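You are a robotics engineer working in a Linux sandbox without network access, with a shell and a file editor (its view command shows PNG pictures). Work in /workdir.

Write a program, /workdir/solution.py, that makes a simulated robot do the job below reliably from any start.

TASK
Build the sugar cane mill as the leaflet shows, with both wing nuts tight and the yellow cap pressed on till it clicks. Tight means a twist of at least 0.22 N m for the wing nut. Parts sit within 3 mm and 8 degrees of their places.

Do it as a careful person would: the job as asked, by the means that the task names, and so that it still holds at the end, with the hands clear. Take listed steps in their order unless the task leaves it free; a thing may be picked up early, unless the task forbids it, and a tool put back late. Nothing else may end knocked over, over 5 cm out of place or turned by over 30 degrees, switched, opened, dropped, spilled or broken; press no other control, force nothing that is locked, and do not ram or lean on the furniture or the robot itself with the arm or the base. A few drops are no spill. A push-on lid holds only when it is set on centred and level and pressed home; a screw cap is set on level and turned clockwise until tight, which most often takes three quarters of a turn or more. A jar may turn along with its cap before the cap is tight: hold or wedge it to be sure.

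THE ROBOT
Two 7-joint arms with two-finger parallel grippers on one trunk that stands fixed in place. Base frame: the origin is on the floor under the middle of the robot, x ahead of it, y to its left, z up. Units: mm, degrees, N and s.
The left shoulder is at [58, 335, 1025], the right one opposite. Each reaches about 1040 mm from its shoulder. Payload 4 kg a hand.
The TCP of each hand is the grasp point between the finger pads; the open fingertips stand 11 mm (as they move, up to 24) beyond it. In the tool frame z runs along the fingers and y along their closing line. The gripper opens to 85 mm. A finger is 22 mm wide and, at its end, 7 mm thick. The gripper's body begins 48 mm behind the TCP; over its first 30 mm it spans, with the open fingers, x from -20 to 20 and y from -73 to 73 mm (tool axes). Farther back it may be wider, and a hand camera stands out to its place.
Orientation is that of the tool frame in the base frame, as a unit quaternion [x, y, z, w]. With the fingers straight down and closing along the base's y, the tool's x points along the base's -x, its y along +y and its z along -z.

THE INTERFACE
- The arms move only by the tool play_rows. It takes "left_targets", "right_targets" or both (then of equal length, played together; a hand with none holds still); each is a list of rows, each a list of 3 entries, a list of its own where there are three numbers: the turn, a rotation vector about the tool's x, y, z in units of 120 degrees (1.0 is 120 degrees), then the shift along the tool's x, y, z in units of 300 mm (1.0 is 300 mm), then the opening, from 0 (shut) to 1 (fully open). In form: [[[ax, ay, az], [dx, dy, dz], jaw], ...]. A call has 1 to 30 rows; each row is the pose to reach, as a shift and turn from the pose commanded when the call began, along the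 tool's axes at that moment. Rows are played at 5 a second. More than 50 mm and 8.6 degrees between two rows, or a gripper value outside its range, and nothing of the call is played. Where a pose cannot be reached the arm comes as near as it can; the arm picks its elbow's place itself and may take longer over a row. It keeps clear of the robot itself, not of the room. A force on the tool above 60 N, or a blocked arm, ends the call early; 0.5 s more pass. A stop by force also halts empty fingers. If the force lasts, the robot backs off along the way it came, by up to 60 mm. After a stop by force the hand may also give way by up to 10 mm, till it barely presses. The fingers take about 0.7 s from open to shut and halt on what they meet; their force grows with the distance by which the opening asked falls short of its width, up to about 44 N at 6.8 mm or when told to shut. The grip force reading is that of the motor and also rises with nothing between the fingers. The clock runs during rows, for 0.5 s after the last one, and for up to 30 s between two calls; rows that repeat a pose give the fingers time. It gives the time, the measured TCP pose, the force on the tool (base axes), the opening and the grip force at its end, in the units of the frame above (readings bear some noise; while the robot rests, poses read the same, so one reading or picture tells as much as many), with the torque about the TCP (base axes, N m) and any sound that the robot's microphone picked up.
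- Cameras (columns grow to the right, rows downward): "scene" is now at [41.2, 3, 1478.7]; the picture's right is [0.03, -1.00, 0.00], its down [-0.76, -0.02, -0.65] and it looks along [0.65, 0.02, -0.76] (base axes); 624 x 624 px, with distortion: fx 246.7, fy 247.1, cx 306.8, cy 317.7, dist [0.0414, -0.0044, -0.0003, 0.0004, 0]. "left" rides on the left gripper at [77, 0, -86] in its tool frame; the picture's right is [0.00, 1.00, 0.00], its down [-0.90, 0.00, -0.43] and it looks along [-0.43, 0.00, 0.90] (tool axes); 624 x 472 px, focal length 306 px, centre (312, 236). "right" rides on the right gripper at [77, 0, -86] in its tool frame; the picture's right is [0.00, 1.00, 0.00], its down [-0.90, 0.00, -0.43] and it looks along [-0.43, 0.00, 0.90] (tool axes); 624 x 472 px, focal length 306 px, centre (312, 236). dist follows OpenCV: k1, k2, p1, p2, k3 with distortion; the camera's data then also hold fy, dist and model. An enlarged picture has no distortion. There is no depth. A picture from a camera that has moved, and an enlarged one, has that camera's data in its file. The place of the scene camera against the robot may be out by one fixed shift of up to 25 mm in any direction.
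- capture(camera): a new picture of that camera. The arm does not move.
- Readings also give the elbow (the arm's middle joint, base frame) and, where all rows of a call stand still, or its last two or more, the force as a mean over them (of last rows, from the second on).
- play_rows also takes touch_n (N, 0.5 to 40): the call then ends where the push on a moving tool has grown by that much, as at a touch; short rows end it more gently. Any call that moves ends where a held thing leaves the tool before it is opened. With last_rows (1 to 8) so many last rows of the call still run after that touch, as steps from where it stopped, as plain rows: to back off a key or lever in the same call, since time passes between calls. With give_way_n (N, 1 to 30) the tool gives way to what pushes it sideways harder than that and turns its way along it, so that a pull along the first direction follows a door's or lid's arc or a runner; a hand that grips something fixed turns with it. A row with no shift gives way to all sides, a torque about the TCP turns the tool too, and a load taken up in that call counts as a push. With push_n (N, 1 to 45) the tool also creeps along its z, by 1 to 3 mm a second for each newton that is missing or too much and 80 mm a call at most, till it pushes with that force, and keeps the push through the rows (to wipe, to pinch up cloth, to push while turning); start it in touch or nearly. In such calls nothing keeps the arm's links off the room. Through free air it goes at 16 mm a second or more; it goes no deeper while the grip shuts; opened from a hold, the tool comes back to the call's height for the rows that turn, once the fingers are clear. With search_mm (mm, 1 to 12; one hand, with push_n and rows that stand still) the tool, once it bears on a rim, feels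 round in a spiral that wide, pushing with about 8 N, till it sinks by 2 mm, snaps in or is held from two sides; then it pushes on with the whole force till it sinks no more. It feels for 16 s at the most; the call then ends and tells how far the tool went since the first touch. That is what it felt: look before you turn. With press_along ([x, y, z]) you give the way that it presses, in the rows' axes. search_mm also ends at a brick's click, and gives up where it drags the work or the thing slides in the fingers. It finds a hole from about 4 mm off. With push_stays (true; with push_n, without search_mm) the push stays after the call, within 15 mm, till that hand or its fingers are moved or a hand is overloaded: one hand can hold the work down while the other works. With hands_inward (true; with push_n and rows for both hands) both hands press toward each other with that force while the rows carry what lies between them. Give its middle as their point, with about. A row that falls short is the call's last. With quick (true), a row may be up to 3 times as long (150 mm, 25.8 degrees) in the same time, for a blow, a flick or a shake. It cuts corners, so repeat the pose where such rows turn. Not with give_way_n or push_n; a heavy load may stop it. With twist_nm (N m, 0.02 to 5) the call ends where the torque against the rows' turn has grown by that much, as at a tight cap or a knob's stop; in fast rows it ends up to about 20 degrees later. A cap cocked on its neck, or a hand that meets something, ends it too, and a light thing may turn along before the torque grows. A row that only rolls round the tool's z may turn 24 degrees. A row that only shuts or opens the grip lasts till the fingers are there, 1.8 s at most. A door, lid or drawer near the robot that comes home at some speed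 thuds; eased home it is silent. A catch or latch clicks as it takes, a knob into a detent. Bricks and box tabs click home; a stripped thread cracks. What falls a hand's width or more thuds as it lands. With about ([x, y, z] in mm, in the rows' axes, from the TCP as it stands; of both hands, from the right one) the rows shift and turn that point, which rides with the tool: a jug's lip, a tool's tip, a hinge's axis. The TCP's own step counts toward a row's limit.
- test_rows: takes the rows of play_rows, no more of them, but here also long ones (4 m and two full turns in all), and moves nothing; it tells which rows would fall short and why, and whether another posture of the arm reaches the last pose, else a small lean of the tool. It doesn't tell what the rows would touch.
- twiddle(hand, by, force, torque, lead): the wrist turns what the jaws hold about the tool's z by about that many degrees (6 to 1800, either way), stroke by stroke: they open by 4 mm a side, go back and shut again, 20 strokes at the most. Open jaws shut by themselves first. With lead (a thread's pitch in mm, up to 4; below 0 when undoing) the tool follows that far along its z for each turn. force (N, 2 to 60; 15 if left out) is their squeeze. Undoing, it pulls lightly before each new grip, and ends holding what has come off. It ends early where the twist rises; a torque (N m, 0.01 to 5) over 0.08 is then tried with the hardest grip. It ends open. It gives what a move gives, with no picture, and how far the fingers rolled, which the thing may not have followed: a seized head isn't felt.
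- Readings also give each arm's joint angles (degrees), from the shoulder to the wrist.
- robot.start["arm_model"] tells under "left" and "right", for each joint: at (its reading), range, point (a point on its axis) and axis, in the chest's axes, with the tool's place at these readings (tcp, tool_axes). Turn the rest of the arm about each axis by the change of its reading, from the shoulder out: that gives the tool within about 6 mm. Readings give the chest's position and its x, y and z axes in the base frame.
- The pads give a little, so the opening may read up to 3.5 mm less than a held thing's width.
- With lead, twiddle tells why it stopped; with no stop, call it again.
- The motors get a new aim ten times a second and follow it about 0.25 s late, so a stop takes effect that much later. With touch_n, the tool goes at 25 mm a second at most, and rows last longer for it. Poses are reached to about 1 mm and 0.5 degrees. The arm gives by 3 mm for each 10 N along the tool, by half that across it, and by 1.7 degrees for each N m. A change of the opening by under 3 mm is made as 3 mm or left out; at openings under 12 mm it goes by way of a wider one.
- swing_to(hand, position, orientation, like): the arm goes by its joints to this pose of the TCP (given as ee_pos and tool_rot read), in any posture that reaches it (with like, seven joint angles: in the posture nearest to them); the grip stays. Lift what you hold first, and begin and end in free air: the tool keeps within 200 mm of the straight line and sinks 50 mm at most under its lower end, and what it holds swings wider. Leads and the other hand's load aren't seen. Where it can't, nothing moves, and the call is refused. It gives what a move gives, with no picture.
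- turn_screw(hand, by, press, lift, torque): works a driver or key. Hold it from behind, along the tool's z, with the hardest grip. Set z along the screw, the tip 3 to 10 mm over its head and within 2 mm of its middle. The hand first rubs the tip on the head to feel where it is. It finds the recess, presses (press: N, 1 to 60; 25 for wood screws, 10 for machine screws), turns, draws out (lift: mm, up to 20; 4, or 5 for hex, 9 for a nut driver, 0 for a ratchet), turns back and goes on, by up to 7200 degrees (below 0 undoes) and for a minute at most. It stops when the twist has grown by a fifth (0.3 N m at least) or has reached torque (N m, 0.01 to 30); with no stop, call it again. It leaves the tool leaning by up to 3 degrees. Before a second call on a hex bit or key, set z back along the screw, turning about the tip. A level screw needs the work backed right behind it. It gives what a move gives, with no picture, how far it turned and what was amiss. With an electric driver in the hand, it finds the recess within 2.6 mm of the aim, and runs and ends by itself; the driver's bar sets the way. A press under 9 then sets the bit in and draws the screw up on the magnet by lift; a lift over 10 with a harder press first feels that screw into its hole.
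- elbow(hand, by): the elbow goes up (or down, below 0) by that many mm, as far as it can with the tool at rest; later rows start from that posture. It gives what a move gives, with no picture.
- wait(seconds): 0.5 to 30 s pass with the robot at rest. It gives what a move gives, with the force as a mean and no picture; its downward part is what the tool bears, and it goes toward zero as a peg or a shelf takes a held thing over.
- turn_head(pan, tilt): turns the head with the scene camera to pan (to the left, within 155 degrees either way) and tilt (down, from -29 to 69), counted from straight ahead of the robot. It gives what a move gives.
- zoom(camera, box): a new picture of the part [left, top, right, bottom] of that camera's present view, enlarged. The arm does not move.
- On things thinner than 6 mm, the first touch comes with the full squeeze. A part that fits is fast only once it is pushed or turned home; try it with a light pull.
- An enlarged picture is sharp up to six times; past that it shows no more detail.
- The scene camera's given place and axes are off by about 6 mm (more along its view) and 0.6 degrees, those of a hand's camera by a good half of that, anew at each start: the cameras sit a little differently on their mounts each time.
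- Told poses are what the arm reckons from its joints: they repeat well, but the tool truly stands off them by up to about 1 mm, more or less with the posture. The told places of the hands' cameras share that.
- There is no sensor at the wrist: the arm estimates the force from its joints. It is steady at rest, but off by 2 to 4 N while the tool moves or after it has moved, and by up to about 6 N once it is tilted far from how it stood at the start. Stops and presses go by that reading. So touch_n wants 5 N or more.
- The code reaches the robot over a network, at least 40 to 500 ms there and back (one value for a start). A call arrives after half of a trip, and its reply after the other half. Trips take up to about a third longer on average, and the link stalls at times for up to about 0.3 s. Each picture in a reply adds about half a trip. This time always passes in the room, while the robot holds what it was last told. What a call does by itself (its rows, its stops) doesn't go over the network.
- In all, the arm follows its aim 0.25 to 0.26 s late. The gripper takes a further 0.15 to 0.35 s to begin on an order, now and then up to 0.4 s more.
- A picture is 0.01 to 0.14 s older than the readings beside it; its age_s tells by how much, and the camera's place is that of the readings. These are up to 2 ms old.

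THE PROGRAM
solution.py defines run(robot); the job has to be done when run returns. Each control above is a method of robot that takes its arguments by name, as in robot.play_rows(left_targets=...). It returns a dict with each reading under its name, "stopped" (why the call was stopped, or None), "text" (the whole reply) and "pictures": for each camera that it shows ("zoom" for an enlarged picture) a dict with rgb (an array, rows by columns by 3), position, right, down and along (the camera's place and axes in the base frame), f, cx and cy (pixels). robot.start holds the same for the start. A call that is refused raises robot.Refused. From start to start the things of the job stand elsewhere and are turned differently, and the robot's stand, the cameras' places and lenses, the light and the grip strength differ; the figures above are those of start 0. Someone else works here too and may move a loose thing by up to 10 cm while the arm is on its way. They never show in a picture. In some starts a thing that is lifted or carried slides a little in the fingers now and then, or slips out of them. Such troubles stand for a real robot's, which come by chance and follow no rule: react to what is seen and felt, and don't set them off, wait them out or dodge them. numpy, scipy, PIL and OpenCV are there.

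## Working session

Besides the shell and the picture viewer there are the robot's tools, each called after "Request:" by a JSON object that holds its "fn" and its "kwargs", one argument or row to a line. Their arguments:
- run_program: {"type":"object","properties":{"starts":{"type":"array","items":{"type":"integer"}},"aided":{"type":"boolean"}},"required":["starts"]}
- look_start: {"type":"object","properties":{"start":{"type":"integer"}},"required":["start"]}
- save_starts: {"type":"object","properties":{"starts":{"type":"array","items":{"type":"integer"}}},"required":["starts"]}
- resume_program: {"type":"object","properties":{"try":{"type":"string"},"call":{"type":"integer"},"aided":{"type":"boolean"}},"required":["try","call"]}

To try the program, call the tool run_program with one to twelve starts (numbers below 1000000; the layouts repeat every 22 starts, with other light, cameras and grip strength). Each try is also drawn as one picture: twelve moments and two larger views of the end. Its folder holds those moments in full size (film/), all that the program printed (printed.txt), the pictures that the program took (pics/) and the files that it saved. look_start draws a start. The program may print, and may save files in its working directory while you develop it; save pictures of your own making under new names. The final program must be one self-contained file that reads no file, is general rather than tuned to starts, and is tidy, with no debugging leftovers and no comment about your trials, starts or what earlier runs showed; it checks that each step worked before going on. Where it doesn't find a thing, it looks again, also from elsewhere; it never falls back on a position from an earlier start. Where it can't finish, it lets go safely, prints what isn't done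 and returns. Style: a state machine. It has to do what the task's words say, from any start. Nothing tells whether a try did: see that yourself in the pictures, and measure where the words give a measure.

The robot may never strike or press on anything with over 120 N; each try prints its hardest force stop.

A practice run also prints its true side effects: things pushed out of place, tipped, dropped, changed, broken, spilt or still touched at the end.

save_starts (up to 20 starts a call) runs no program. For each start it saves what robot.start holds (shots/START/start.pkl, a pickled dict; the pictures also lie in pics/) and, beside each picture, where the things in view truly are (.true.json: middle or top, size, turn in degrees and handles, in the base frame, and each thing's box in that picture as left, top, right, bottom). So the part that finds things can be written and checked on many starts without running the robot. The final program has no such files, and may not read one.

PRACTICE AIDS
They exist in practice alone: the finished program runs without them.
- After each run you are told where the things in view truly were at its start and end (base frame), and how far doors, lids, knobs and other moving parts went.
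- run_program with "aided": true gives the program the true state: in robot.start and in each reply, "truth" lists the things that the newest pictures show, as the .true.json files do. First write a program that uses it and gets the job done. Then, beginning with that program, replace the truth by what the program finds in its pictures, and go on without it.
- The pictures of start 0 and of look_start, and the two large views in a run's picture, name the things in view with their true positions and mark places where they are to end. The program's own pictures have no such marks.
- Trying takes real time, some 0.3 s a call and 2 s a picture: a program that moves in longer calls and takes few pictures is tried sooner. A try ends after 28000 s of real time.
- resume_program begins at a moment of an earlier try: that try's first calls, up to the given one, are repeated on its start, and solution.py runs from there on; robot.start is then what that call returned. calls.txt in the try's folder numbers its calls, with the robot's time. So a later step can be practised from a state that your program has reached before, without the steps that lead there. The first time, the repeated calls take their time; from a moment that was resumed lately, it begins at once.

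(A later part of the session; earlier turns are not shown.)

View /tmp/a.png

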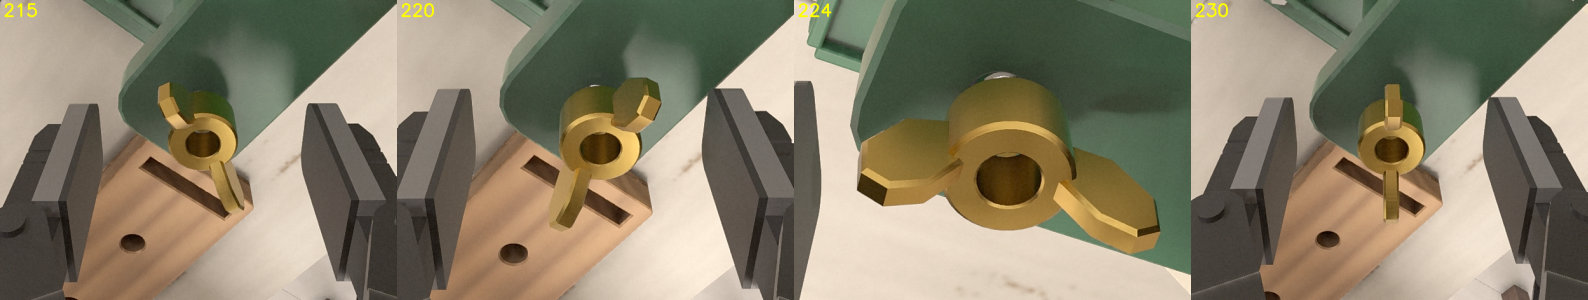

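```bash
cd /workdir && ls && wc -l src/*.py && ls runs | tail -15
```

```text
build.py
c1.py
c2.py
cal.pkl
cal.py
dev.py
drop.py
e1.py
e2.py
e3.py
e4.py
e5.py
e6.py
ed.py
g1.py
g2.py
ins.py
leaf.pkl
lg.py
m1.py
m2.py
m3.py
m4.py
m5.py
m6.py
m7.py
m8.py
mk.sh
o1.py
o1.txt
o2.txt
off.py
ortho.py
p1.py
p2.py
p5.py
p6.py
p7.py
pfit.py
pics
pmodels.py
q1.py
q2.py
r5.py
runs
s1.py
s2.py
s3.py
s4.py
s5.py
s6.py
s7.py
sheet.py
shots
sl.py
solution.py
src
src_v1
src_v2
src_v3
start0
sv.py
t1.py
t2.py
v
x.py
y.py
   264 src/a_geom.py
   263 src/b_models.py
   222 src/c_vision.py
   163 src/d_colour.py
   332 src/e_motion.py
   231 src/f_bench.py
   276 src/g_plan.py
   230 src/h_scout.py
   155 src/i_load.py
   349 src/j_job.py
    50 src/lib0.py
    77 src/lib1.py
    51 src/x_collect.py
    79 src/z_dev.py
  2742 total
025_start12
025_start13
025_start2
025_start3
025_start6
026_start1
026_start12
026_start13
026_start15
026_start17
026_start18
026_start19
026_start2
026_start25
026_start9
```

```bash
cd /workdir && cat src/j_job.py
```

```text
# ------------------------------------------------------------------ the job

PROBES = ((0, 0), (1.8, 0), (-1.8, 0), (0, 1.8), (0, -1.8), (3.6, 0), (-3.6, 0))
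LEANS = {BUSH: 1.5, LONG_ROLLER: 2.0, SHORT_ROLLER: 2.0, BEAM: 3.0}


class Job:
    """A state machine: each state does one thing, checks it, and names the next state."""

    def __init__(self, robot):
        self.scout = Scout(robot)
        self.open_seats, self.faults = leaflet_seats(), []
        self.bench = self.planner = self.thing = self.plan = self.load = self.inspected = None
        self.setbacks = self.rounds = self.probes = self.presses = 0
        self.idle_twists = []

    def run(self):
        state = self.survey
        while state:
            try:
                state = state()
            except Trouble as trouble:
                state = self.setback(trouble, state)
        for seat in self.open_seats:
            print(f"Not done: step {int(seat.step)}, the {seat.kind.name} is not mounted.")
        for fault in self.faults:
            print(f"Not done: {fault}.")

    def setback(self, trouble, state):
        """Chooses the state that deals with a step that did not work."""
        self.setbacks += 1
        self.inspected, load = None, self.load
        if state == self.finish:
            return None
        if state in (self.survey, self.put_aside) or self.setbacks > 12 or self.rounds > 30:
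            self.faults.append(str(trouble))
            return self.finish
        if state in (self.screw, self.tighten) or state == self.regrip and not isinstance(trouble, Dropped):
            return self.regrip
        if isinstance(trouble, Dropped) or load and load.gripped and load.arm.opening < load.grip.width - 8:
            return self.lose
        if state in (self.approach, self.grasp):
            self.plan.arm.shunned.append(self.plan.pick.tool)
            self.thing.doubtful = state == self.grasp
        elif load and load.gripped:
            load.arm.shunned.append(load.berth)
        return self.put_aside if load and load.gripped else self.choose

    # Finding and taking a part.

    def survey(self):
        self.scout.survey()
        self.bench = self.scout.bench
        self.planner = Planner(self.scout.arms, self.bench)
        self.scout.search(PARTS + (HOLDER,))
        for thing in self.bench.things:
            thing.doubtful = False
        return self.choose

    def choose(self):
        """Plans the next move of the leaflet's present step."""
        self.load, bench = None, self.bench
        if not self.open_seats:
            return self.finish
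        seats = [seat for seat in self.open_seats if seat.step == self.open_seats[0].step]
        kinds = {seat.kind for seat in seats}
        self.rounds += 1
        if self.rounds > 30:
            raise Trouble(f"the {seats[0].kind.name} could not be got at")
        if bench.lost:
            return self.recover
        if not any(map(bench.loose, kinds)):
            self.scout.search(kinds)
        things = [thing for thing in bench.loose() if thing.kind in kinds]
        if not things:
            self.setbacks += 6
            raise Trouble(f"no {seats[0].kind.name} was found")
        self.thing = max(things, key=lambda thing: (thing.doubtful, thing is self.inspected))
        if self.thing.doubtful:
            return self.examine
        if self.thing is self.inspected:
            self.plan = self.planner.plan([self.thing], seats)
            return self.grasp if self.plan else self.drag
        self.plan = self.planner.plan(things, seats)
        self.thing = self.plan.thing if self.plan else self.thing
        return self.approach if self.plan and not bench.astray(self.thing) else self.examine

    def recover(self):
        """Looks for the things that are no longer where they were."""
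        gone, self.bench.lost = self.bench.lost, []
        for thing in gone:
            if thing.kind in self.bench.missing():
                self.scout.look_for(thing)
        self.bench.lost.clear()
        return self.choose

    def approach(self):
        """Goes above the part and looks whether it is still there, and how it stands."""
        arm, thing, bench = self.plan.arm, self.plan.thing, self.bench
        self.scout.make_room(arm)
        self.scout.travel(arm, self.plan.hover, min(self.plan.pick.opening + 24, FULL_OPENING))
        view = arm.look()
        bench.scan(view)
        self.inspected = bench.inspect(view, thing) if thing in bench.things else None
        if not self.inspected and thing in bench.things:
            bench.forget(thing)
            arm.shunned.append(self.plan.pick.tool)
        if self.inspected and bench.astray(self.inspected):
            self.inspected = None
        return self.choose

    def examine(self):
        self.inspected = self.scout.examine(self.thing)
        return self.choose

    def drag(self):
        """Draws a part that no grip can take to where there is more room, with the fingertips on its top."""
        thing, self.inspected = self.thing, None
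        arm, _, way = self.scout.poke(thing.top, ways=self.planner.escapes(thing))
        arm.play([shift(z=-3) @ arm.pose])
        arm.feel(pose(way) @ arm.pose, 20.0)
        arm.rise(HOVER)
        thing.pose = pose(way) @ thing.pose
        self.bench.forget(thing)
        return self.choose

    def grasp(self):
        plan, self.inspected = self.plan, None
        arm, pick, name = plan.arm, plan.pick, plan.thing.kind.name
        if plan.at_hand:
            arm.glide(plan.hover, opening=pick.opening)
        else:
            self.scout.make_room(arm)
            self.scout.travel(arm, plan.hover, pick.opening)
        if arm.feel(pick.tool, 8.0, step=5.0) and arm.pose[2, 3] > pick.tool[2, 3] + 2.5:
            arm.rise(HOVER)
            raise Trouble(f"the fingers met something above the {name}")
        arm.jaws(0)
        if not -5 < arm.opening - pick.grip.width < 2.5:
            arm.jaws(pick.opening)
            arm.rise(HOVER)
            raise Trouble(f"the fingers did not get hold of the {name}")
        load = self.load = Load(self.bench, plan)
        load.bind(plan.goal, plan.put.tool, plan.seat or self.planner.hole(load.kind, plan.goal), plan.put.opening)
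        with contextlib.suppress(Misheld):
            load.measure(resting=True)
        out, arm.sounds = self.planner.way_out(load.thing), ""
        if out[:3, 3].any():
            arm.glide(shift(z=1.5) @ out @ arm.pose, step=12)
            load.origin = out @ load.origin
        return self.carry if load.seat else self.set_down

    def put_aside(self):
        """Finds a free place for a part that cannot be mounted as it is held."""
        load, arm = self.load, self.load.arm
        arm.rise(30)
        load.thing.pose = arm.pose @ load.held
        berth = self.planner.refuge(arm, load.thing, load.held, load.origin)
        if berth is None:
            raise Trouble(f"there is no place to put the {load.kind.name} down")
        load.bind(berth @ load.held, berth, self.planner.hole(load.kind, berth @ load.held), round(arm.opening) + 10)
        return self.carry if load.seat else self.set_down

    def set_down(self):
        load, held = self.load, self.load.held
        load.carry_to(load.aim)
        with contextlib.suppress(Misheld):
            load.measure()
        if np.isinf(load.arm.strain(load.aim)) or self.bench.relief(load.thing).rise(load.aim, hand_skin(load.opening), 2) > 1:
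            load.held = held
        load.go_to(max(load.height, 20))
        load.go_to(20)
        load.lower(-12, 7.0)
        load.thing.pose = load.target
        load.let_go()
        load.arm.rise(HOVER)
        return self.choose

    def lose(self):
        """The part has slipped out: it is forgotten, so that it will be looked for."""
        load = self.load
        if load.gripped:
            load.thing.pose = load.arm.pose @ load.held
        self.bench.forget(load.thing)
        load.let_go()
        return self.choose

    # Mounting it.

    def carry(self):
        """Takes the part to beside its seat, and measures both."""
        load, self.probes, self.presses = self.load, 0, 0
        load.carry_to(load.stand_off())
        load.measure()
        load.measure_seat()
        if load.kind is GEAR and load.seat.y:
            load.measure_middle_gear()
        return self.insert

    def insert(self):
        """Brings the part over its seat, looks whether it has slid meanwhile, and lowers it in.
        If it meets a rim, the next try is a little to one side."""
        load, seat, offset = self.load, self.load.seat, PROBES[self.probes]
        load.take_aim(offset)
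        load.carry_to(shift(z=seat.entry + 8) @ load.aim, margin=8)
        load.go_to(seat.entry + 8)
        load.measure()
        load.take_aim(offset)
        load.go_to(seat.entry + 4)
        if not seat.keyed or self.mesh():
            height = load.lower(-4)
            if seat.kind is NUT and height < seat.entry + 2.5:
                self.idle_twists = []
                return self.screw
            if seat.kind is BUSH and height < 7:
                load.arm.press()
                return self.release
            if height < (6.5 if seat.kind is CAP else 4.5):
                return self.release
        self.probes += 1
        if self.probes == len(PROBES):
            raise Trouble(f"the {seat.kind.name} does not go into its place")
        return self.insert

    def mesh(self):
        """Sets a gear or the crank on its square, and turns it as the leaflet shows or into mesh with the middle gear."""
        load, seat, mill = self.load, self.load.seat, self.bench.mill
        engaged = 13.5 if seat.y else 4.0
        if load.lower(engaged) > engaged + 3.5:
            return False
        spin = yaw_of(inv(mill @ seat.pose) @ load.target)
        angle = wrap(-spin - yaw_of(inv(mill) @ self.bench.part_at(0, GEAR).pose), 30) if seat.y else wrap(-spin, seat.period)
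        if abs(angle) > 1:
            angles = np.linspace(0, angle, int(abs(angle) / 4) + 2)[1:]
            load.turn(angles, 0 * angles)
            load.target = load.target @ turn("z", angle)
        return True

    def screw(self):
        """Gives the nut a stroke along its thread, as far as the wrist goes or until it resists."""
        load, arm, first = self.load, self.load.arm, not self.idle_twists
        room = arm.heading(arm.pose) - bearing(load.target[:3, 3] - arm.shoulder) + 103
        angles = -np.arange(6, room, 6)
        resists = room > 6 and load.turn(angles, PITCH * angles / 360 - 1.2 * first, twist_nm=0.5)
        return self.tighten if resists and not first else self.regrip

    def regrip(self):
        """Lets go, looks whether the nut sits on its stud, swings back and takes it again between its wings."""
        load, arm, axis = self.load, self.load.arm, self.load.socket[:3, 3]
        load.let_go(54)
        self.idle_twists.append(arm.read("ft_torque")[2])
        if len(self.idle_twists) > 22:
            raise Trouble("the wing nut does not get tight")
        on_stud = pose([*axis[:2], max(load.thing.pose[2, 3], axis[2])]) @ turn("z", yaw_of(load.thing.pose))
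        fit = load.observe(on_stud, 45)
        if fit.score < 0.5 or np.hypot(*(fit.pose - on_stud)[:2, 3]) > 3.5 or lean_of(fit.pose) > 8:
            raise Dropped("the wing nut is not on its stud")
        wound, start = bearing(axis - arm.shoulder) + 60, arm.pose
        goal = hand_pose(axis + (fingertip(18) + 3.5) * UP, wound + wrap(yaw_of(fit.pose) - wound, 180))
        arm.run(paced([arm.blend(start, goal, share) for share in np.linspace(0, 1, 9)], 48))
        arm.jaws(0)
        load.thing.pose = pose(on_stud[:3, 3]) @ turn("z", yaw_of(fit.pose))
        load.held, load.target = inv(arm.pose) @ load.thing.pose, load.socket
        if abs(arm.opening - 18) > 2:
            raise Trouble("the fingers did not get hold of the wing nut")
        return self.screw

    def tighten(self):
        """Turns on in small steps, and reads the twist at rest, where it is more exact than in a stroke."""
        load, twists = self.load, []
        for _ in range(9):
            load.turn([-1.5, -3.0], [0, 0])
            twists.append(load.arm.read("ft_torque")[2] - np.mean(self.idle_twists))
            if len(twists) > 1 and np.mean(twists[-2:]) > 0.42:
                return self.release
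            if len(twists) > 4 and max(twists[-2:]) < 0.2:
                break
        return self.screw

    def release(self):
        load = self.load
        load.target = load.socket @ turn("z", yaw_of(inv(load.socket) @ load.arm.pose @ load.held))
        load.thing.pose = load.target
        load.let_go()
        load.arm.rise(HOVER)
        return self.press_home if load.kind is CAP else self.check

    def press_home(self):
        """Presses on a cap or bush with the fingertips; on its high side if it leans."""
        load, place = self.load, self.load.thing.pose
        self.presses += 1
        askew = load.kind is BUSH and lean_of(place) > 1.5
        aside = -11.5 * unit(place[:3, 2] * [1, 1, 0]) if askew else 0
        arm, touch, _ = self.scout.poke(apply(place, load.kind.height * UP) + aside, 16 * (load.kind is BUSH and not askew))
        arm.press()
        arm.glide(shift(z=12) @ touch)
        arm.glide(shift(z=HOVER) @ touch, opening=round(load.grip.width) + 20)
        arm.sounds, load.arm = load.arm.sounds * (arm is not load.arm) + arm.sounds, arm
        return self.check

    def check(self):
        """Looks, if need be from several sides, whether the part sits in its seat; the cap has to have clicked."""
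        load, seat, thing, arm = self.load, self.load.seat, self.load.thing, self.load.arm
        spin, hover = 35 if seat.kind is NUT else 7, arm.pose
        fit = load.observe(load.target, spin)
        for other in (swivel(shift(z=15) @ hover, load.target[:3, 3], angle) for angle in (25, -25, 50, -50)):
            if fit.score < 0.55 and np.isfinite(arm.strain(other)):
                self.scout.travel(arm, other)
                fit = max(fit, load.observe(load.target, spin), key=lambda fit: fit.score)
        if fit.score < 0.42:
            raise Dropped(f"the {seat.kind.name} is not seen in its place")
        off, thing.pose = inv(load.target) @ fit.pose, fit.pose
        highest, steepest = (0.9, 0.8) if seat.kind is BUSH and not self.presses else (2.8, LEANS.get(seat.kind, 5.0))
        seated = off[2, 3] < highest and lean_of(off) < steepest and np.hypot(*off[:2, 3]) < 3.2
        if not seated or seat.kind is CAP and not arm.clicked:
            if seat.kind in (BUSH, CAP) and self.presses < 4:
                return self.press_home
            raise Trouble(f"the {seat.kind.name} does not sit in its place")
        return self.book if seat.step else self.choose

    def book(self):
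        """Notes the part as mounted."""
        seat, thing = self.load.seat, self.load.thing
        place = self.bench.mill @ seat.pose
        thing.seat, thing.pose = seat, place @ turn("z", yaw_of(inv(place) @ thing.pose))
        if seat.keyed:
            shaft = self.bench.part_at(seat.y, *ROLLERS)
            shaft.pose = pose(shaft.pose[:3, 3], thing.pose[:3, :3])
        self.open_seats.remove(seat)
        self.setbacks = self.rounds = 0
        for arm in self.scout.arms:
            arm.shunned.clear()
        return self.choose

    def finish(self):
        """Sets down whatever is held, and takes the hands away."""
        if load := self.load:
            with contextlib.suppress(Trouble):
                if load.gripped:
                    load.arm.feel(shift(z=self.bench.level - load.arm.pose[2, 3]) @ load.arm.pose, 7.0)
            load.let_go()
        if self.planner:
            self.scout.make_room(None)


def run(robot):
    Job(robot).run()
```

```bash
cd /workdir && cat src/e_motion.py
```

```text
# ------------------------------------------------------------------ arms and cameras

UPPER_ARM, FOREARM, WRIST_TO_TCP = 420.8, 314.3, 309.5


class Trouble(Exception):
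    """A step did not work."""


class Dropped(Trouble):
    """The held part has left the fingers."""


def eased(a, b, step):
    """Rows from pose a to pose b that speed up to `step` mm a row and slow down again."""
    distance, angle = apart(a, b)
    length = max(distance, 6.0 * angle)
    for count in itertools.count(1):
        strides = np.minimum(step, 9.0 * np.minimum(np.arange(count) + 1, count - np.arange(count)))
        if strides.sum() >= length:
            return [between(a, b, share) for share in np.cumsum(strides) / strides.sum()]


def zoom_box(view, points):
    """The box, in the picture's proportions, that holds these points."""
    pixels = np.clip(view.project(points), 0, view.size)
    share = np.clip(np.max(np.ptp(pixels, axis=0) / view.size), 1 / 6, 1)
    low = np.clip((pixels.min(0) + pixels.max(0) - share * view.size) / 2, 0, (1 - share) * view.size)
    return [float(edge) for edge in np.r_[low, low + share * view.size].round(2)]


class Arm:
    """One arm with its gripper and camera.  `readings` is the newest reply, shared by both arms;
    `pose` is the tool's commanded pose, from which the next rows count; `sag` is how far below its told place it is;
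    `shunned` are poses where things went wrong."""

    def __init__(self, robot, side, readings):
        self.robot, self.side, self.readings = robot, side, readings
        self.sign = 1 if side == "left" else -1
        self.shoulder = np.array(readings["chest position"]) + [60.0, 329.3 * self.sign, 0.0]
        self.frame = View(readings["pictures"][side])
        self.mount, self.sag, self.sounds, self.shunned = np.eye(4), 0.0, "", []
        self.pose, self.asked, self.parked = self.measured, FULL_OPENING, False

    def read(self, name):
        return np.array(self.readings[f"{self.side}_{name}"], float)

    @property
    def measured(self):
        return pose(self.read("ee_pos") - self.sag * UP, Rotation.from_quat(self.read("tool_rot")).as_matrix())

    @property
    def opening(self):
        return float(self.read("grip_width"))

    @property
    def clicked(self):
        """Whether a push fit has been heard to go home, and not to come off again."""
        return max(self.sounds.rfind("snap"), self.sounds.rfind("click")) > self.sounds.rfind("pop")

    def call(self, name, **arguments):
        try:
            reply = getattr(self.robot, name)(**arguments)
        except self.robot.Refused as refusal:
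            raise Trouble(f"{name} was refused: {refusal}") from None
        self.readings.update(reply)
        self.sounds += str(reply.get("heard") or "")
        return reply

    def correct(self, error):
        """Allows for things having been seen that much too high."""
        self.sag += error
        self.pose = shift(z=-error) @ self.pose

    # Kinematics, with the elbow as high as it goes.

    def posture(self, tool):
        """The seven joint angles for a tool pose, and the distance from shoulder to wrist."""
        x, y, z = tool[:3, 3] - WRIST_TO_TCP * tool[:3, 2] - self.shoulder
        span = math.hypot(x, y, z)
        bend = math.acos(min(1, max(-1, (span ** 2 - UPPER_ARM ** 2 - FOREARM ** 2) / (2 * UPPER_ARM * FOREARM))))
        lift = math.acos(z / span) - math.atan2(FOREARM * math.sin(bend), UPPER_ARM + FOREARM * math.cos(bend))
        pan, lift, bend = math.degrees(math.atan2(y, x)), math.degrees(lift), math.degrees(bend)
        m = (turn("z", pan) @ turn("y", lift + bend))[:3, :3].T @ tool[:3, :3]
        twist, flex, roll = np.degrees([math.atan2(m[1, 2], m[0, 2]), math.acos(min(1, max(-1, m[2, 2]))),
                                        math.atan2(-m[2, 1], m[2, 0])])
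        return np.array([-self.sign * pan, lift, 0, bend, self.sign * twist, flex, self.sign * roll]), span

    def strain(self, tool):
        """How awkward a tool pose is: 0 when easy, infinite when out of reach."""
        joints, span = self.posture(tool)
        inward, lift, (twist, flex, roll) = joints[0], joints[1], np.abs(joints[4:])
        if not (275 < span < 729 and inward < 47 and lift > 10 and 9 < flex < 112 and twist < 110 and roll < 165):
            return np.inf
        excesses = ((span - 675) / 28, (350 - span) / 50, (inward - 38) / 6, (20 - lift) / 7, (30 - flex) / 14, (flex - 95) / 12)
        mishaps = sum(math.dist(tool[:3, 3], bad[:3, 3]) < 70 and np.vdot(tool[:3, :3], bad[:3, :3]) > 2.7 for bad in self.shunned)
        return sum(max(excess, 0) ** 2 for excess in excesses) + (twist / 80) ** 2 + (roll / 125) ** 4 + 3.0 * mishaps

    def heading(self, tool):
        """The tool's turn about the vertical, counted so that the wrist need not pass its stop."""
        outward = bearing(tool[:3, 3] - self.shoulder)
        return outward + wrap(yaw_of(tool @ turn("x", 180)) - outward)

    def blend(self, a, b, share):
        """A pose on the way from a to b, which leads round the shoulder and never nearer to it."""
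        def polar(tool):
            x, y, z = tool[:3, 3] - self.shoulder
            return np.array([np.hypot(x, y), bearing((x, y)), z, self.heading(tool)])

        first, last = polar(a), polar(b)
        radius, pan, z, heading = first + share * (last - first)
        lean = between(turn("z", -first[3]) @ a, turn("z", -last[3]) @ b, share)
        return pose(self.shoulder + apply(turn("z", pan), [radius, 0, z]), (turn("z", heading) @ lean)[:3, :3])

    def blend_joints(self, a, b, share):
        """A pose on the way from a to b on which every joint turns evenly."""
        joints = (1 - share) * self.posture(a)[0] + share * self.posture(b)[0]
        pan, lift, _, bend, twist, flex, roll = joints * [-self.sign, 1, 1, 1, self.sign, 1, self.sign]
        elbow = pose(self.shoulder) @ turn("z", pan) @ turn("y", lift) @ shift(z=UPPER_ARM)
        wrist = elbow @ turn("y", bend) @ shift(z=FOREARM)
        return wrist @ turn("z", twist) @ turn("y", flex) @ turn("z", roll + 180) @ shift(z=WRIST_TO_TCP)

    # Moves.

    def play(self, poses, opening=None, **options):
        """Plays these tool poses as rows.  Gives the last reply."""
        self.parked = False
        self.asked = self.asked if opening is None else float(np.clip(opening, 0, FULL_OPENING))
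        for first in range(0, len(poses), 30):
            batch = poses[first:first + 30]
            twists = [to_twist(inv(self.pose) @ tool) for tool in batch]
            rows = [[(t[3:] / 120).tolist(), (t[:3] / 300).tolist(), self.asked / FULL_OPENING] for t in twists]
            reply = self.call("play_rows", **{f"{self.side}_targets": rows}, **options)
            self.pose = self.measured if reply["stopped"] else batch[-1]
            if "left the tool" in (reply["stopped"] or ""):
                raise Dropped(reply["stopped"])
            if reply["stopped"]:
                break
        return reply

    def run(self, poses, opening=None):
        """Plays rows through free air, where the measured pose is a noisy check on the commanded one."""
        reply = self.play(poses, opening)
        distance, angle = apart(self.pose, self.measured)
        self.pose = between(self.pose, self.measured, 0.25 if distance < 2.0 and angle < 1.5 else 1.0)
        if reply["stopped"] or distance > 15:
            self.shunned += [poses[-1]] * 3
            raise Trouble(f"the {self.side} arm did not get there: {reply['stopped']}")

    def glide(self, *goals, opening=None, step=36.0):
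        stops = (self.pose,) + goals
        self.run([row for a, b in zip(stops, stops[1:]) for row in eased(a, b, step)], opening)

    def rise(self, by):
        """Straight up, or as nearly so as the arm reaches."""
        for share in (1.0, 0.7, 0.4):
            if np.isfinite(self.strain(goal := shift(z=share * by) @ self.pose)):
                break
        self.glide(goal)

    def feel(self, goal, force, step=4.0):
        """Moves slowly until the push on the tool has grown by that force; tells whether it did."""
        start = self.pose
        distance, angle = apart(start, goal)
        count = int(max(distance / step, angle / 3)) + 1
        stopped = self.play([between(start, goal, (k + 1) / count) for k in range(count)], touch_n=force)["stopped"]
        if stopped and "row's line" in stopped:
            way = (goal - start)[:3, 3]
            self.pose = between(start, goal, (self.measured - start)[:3, 3] @ way / max(way @ way, 1e-6))
        return bool(stopped)

    def press(self):
        """From a light touch, presses straight down with about 50 N; the arm gives twice as much along the tool as across it."""
        way = unit(UP + self.pose[2, 2] * self.pose[:3, 2])
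        self.play([pose(-4 * way) @ self.pose])
        self.feel(pose(-36 * way) @ self.pose, 40.0, step=1.3)

    def jaws(self, opening):
        self.play([self.pose], opening)

    def swing(self, tool):
        self.call("swing_to", hand=self.side, position=tool[:3, 3].tolist(), like=self.posture(tool)[0].tolist(),
                  orientation=Rotation.from_matrix(tool[:3, :3]).as_quat().tolist())
        self.pose = self.measured

    def raise_elbow(self):
        """Brings the elbow back up, and so away from the wall and the other arm."""
        highest = self.shoulder[2] + UPPER_ARM * np.cos(np.radians(self.posture(self.pose)[0][1]))
        sag = highest - self.read("elbow")[2]
        if sag > 16:
            self.call("elbow", hand=self.side, by=float(sag))
            self.pose = self.measured

    # The hand's camera.

    def bodies(self):
        """What this arm hides from other cameras."""
        tool, links = self.pose, Shape(1.0)
        joints = self.shoulder, self.read("elbow"), apply(tool, [0, 0, -WRIST_TO_TCP])
        for a, b in zip(joints, joints[1:]):
            links.block(np.vstack([end + corners(-55, 55, -55, 55, -55, 55) for end in (a, b)]))
        return [(links, np.eye(4)), (WRIST, tool), (finger_shape(round(self.opening)), tool)]

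    def look(self, points=None):
        """A picture of the whole view, or enlarged round these points.  Its `tool` is the hand's pose in it."""
        if points is None:
            picture = self.call("capture", camera=self.side)["pictures"][self.side]
        else:
            self.frame.pose = self.pose @ CAMERA_MOUNT @ self.mount
            picture = self.call("zoom", camera=self.side, box=zoom_box(self.frame, points))["pictures"]["zoom"]
        view = View(picture, self.mount)
        view.pose, view.tool = shift(z=-self.sag) @ view.pose, shift(z=-self.sag) @ view.told @ inv(CAMERA_MOUNT)
        view.blockers = [(finger_shape(round(self.opening)), view.tool), (PALM, view.tool)]
        return view

    def calibrate(self):
        """Finds from the finger pads how the camera sits on the hand."""
        for opening in (40.0, 55.0, 30.0):
            self.jaws(opening)
            half, tip = self.opening / 2 + 16, fingertip(self.opening)
            view = self.look(apply(self.pose, corners(-13, 13, -half, half, tip - 43, tip + 9)))
            view.pose, view.blockers = CAMERA_MOUNT, []
            fit = locate([view], pad_shape(self.opening), np.eye(4), [8, 8, 10, 0.8, 0.8, 0.8], CAMERA_MOUNT)
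            if fit.score > 0.72:
                self.mount = inv(fit.pose @ CAMERA_MOUNT) @ CAMERA_MOUNT
                return
        raise Trouble(f"the {self.side} camera does not show its fingers clearly")


class Head:
    """The scene camera."""

    def __init__(self, arms, readings):
        self.arms, self.mount = arms, np.eye(4)
        self.frame = View(readings["pictures"]["scene"])

    def face(self, pan, tilt):
        self.arms[0].call("turn_head", pan=float(pan), tilt=float(tilt))
        self.frame = self.look()

    def look(self, points=None):
        if points is None:
            picture = self.arms[0].call("capture", camera="scene")["pictures"]["scene"]
        else:
            self.frame.pose = self.frame.told @ self.mount
            picture = self.arms[0].call("zoom", camera="scene", box=zoom_box(self.frame, points))["pictures"]["zoom"]
        view = View(picture, self.mount)
        view.blockers = [body for arm in self.arms for body in arm.bodies()]
        return view


# ------------------------------------------------------------------ free space

BENCH = rectangle(-210, 480, -596, 596)
ROOM = (corners(-800, 700, -900, -592, 0, 3000), corners(440, 700, -900, 1100, 0, 3000),
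        corners(-210, 440, 620, 1100, 0, 60), corners(130, 440, 700, 1100, 0, 280))


class Relief:
    """How high things stand at each spot round the mill."""

    CORNER, EXTENT = np.array([-800.0, -900.0]), np.array([1500, 2000])

    def __init__(self, mill, bodies):
        self.back, self.maps = inv(mill), {}
        self.bodies = sorted([apply(self.back, body) for body in bodies] + list(ROOM), key=lambda p: p[:, 2].max())

    def heights(self, margin):
        """The size of a cell, and the map with everything widened by the margin."""
        if margin not in self.maps:
            cell = max(1.0, margin / 4)
            heights = np.full(np.int32(self.EXTENT[::-1] / cell), -DECK, np.float32)
            for points in self.bodies:
                outline = cv2.convexHull(np.int32(16 * (points[:, :2] - self.CORNER) / cell))
                cv2.fillConvexPoly(heights, outline, float(points[:, 2].max()), shift=4)
            size = 2 * int(margin / cell) + 1
            self.maps[margin] = cell, cv2.dilate(heights, cv2.getStructuringElement(cv2.MORPH_ELLIPSE, (size, size)))
        return self.maps[margin]

    def over_bench(self, tool):
        return abs(apply(self.back, tool[:3, 3])[0] - 20) < 170

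    def rise(self, tool, skin, margin=18):
        """How far the skin, in the tool's frame, has to go up to be free; below 0 if it is free already."""
        cell, heights = self.heights(margin)
        points = apply(self.back @ tool, skin)
        column, row = np.clip(np.rint((points[:, :2] - self.CORNER) / cell).astype(int), 0, np.array(heights.shape[::-1]) - 1).T
        return float(np.max(heights[row, column] - points[:, 2]))


def routes(arm, relief, skin, start, goal, margin=18):
    """The arm's ways up, over or round what stands between, and to above the goal; each is a list of close stops."""
    way = (goal - start)[:3, 3] * [1, 1, 0]
    swing = max(abs(arm.heading(goal) - arm.heading(start)), apart(start, goal)[1])
    shares = np.linspace(0, 1, int(max(np.linalg.norm(way) / (0.6 * margin), swing / 4)) + 2)
    bulges = (0, 0.2, -0.2, 0.4, -0.4) if np.linalg.norm(way) > 100 else (0,)
    for blend, bulge in [(arm.blend, bulge) for bulge in bulges] + [(arm.blend_joints, 0)]:
        tools = [pose(bulge * np.sin(np.pi * share) * np.cross(UP, way)) @ blend(start, goal, share) for share in shares[1:-1]]
        tools = [start] + tools + [goal]
        rises = np.array([max(relief.rise(tool, skin, margin) + 0.9 * margin, 0) for tool in tools])
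        for i, j in itertools.combinations(range(len(shares)), 2):
            rises[i:j + 1] = np.maximum(rises[i:j + 1], np.linspace(rises[i], rises[j], j - i + 1))
        stops = [shift(z=rise) @ tool for tool, rise in zip(tools, rises)]
        reached = [np.isfinite(arm.strain(tool)) for tool in stops]
        if rises[0] < 5 and reached[-1]:
            reached = reached[reached.index(True):] if np.isinf(arm.strain(start)) else reached[1:]
        if rises.max() < 400 and all(reached) and (not bulge or all(relief.over_bench(tool) for tool in stops)):
            yield stops


def route(arm, relief, skin, start, goal):
    """The plainest way, or None if there is none."""
    return next(routes(arm, relief, skin, start, goal), None)


def effort(arm, stops):
    """A way is better the lower, the shorter and the less awkward it is."""
    length = sum(math.dist(a[:3, 3], b[:3, 3]) for a, b in zip(stops, stops[1:]))
    return np.mean([stop[2, 3] + 6 * min(arm.strain(stop), 20) for stop in stops]) + 0.2 * length


def paced(stops, step):
    """Rows along a chain of close stops, which speed up and slow down at its ends."""
    gaps = [max(distance, 6.0 * angle, 1e-6) for distance, angle in map(apart, stops, stops[1:])]
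    marks = np.r_[0, np.cumsum(gaps)]
    rows = []
    for row in eased(np.eye(4), shift(marks[-1]), step):
        k = min(np.searchsorted(marks, row[0, 3], "right"), len(gaps)) - 1
        rows.append(between(stops[k], stops[k + 1], (row[0, 3] - marks[k]) / gaps[k]))
    return rows
```

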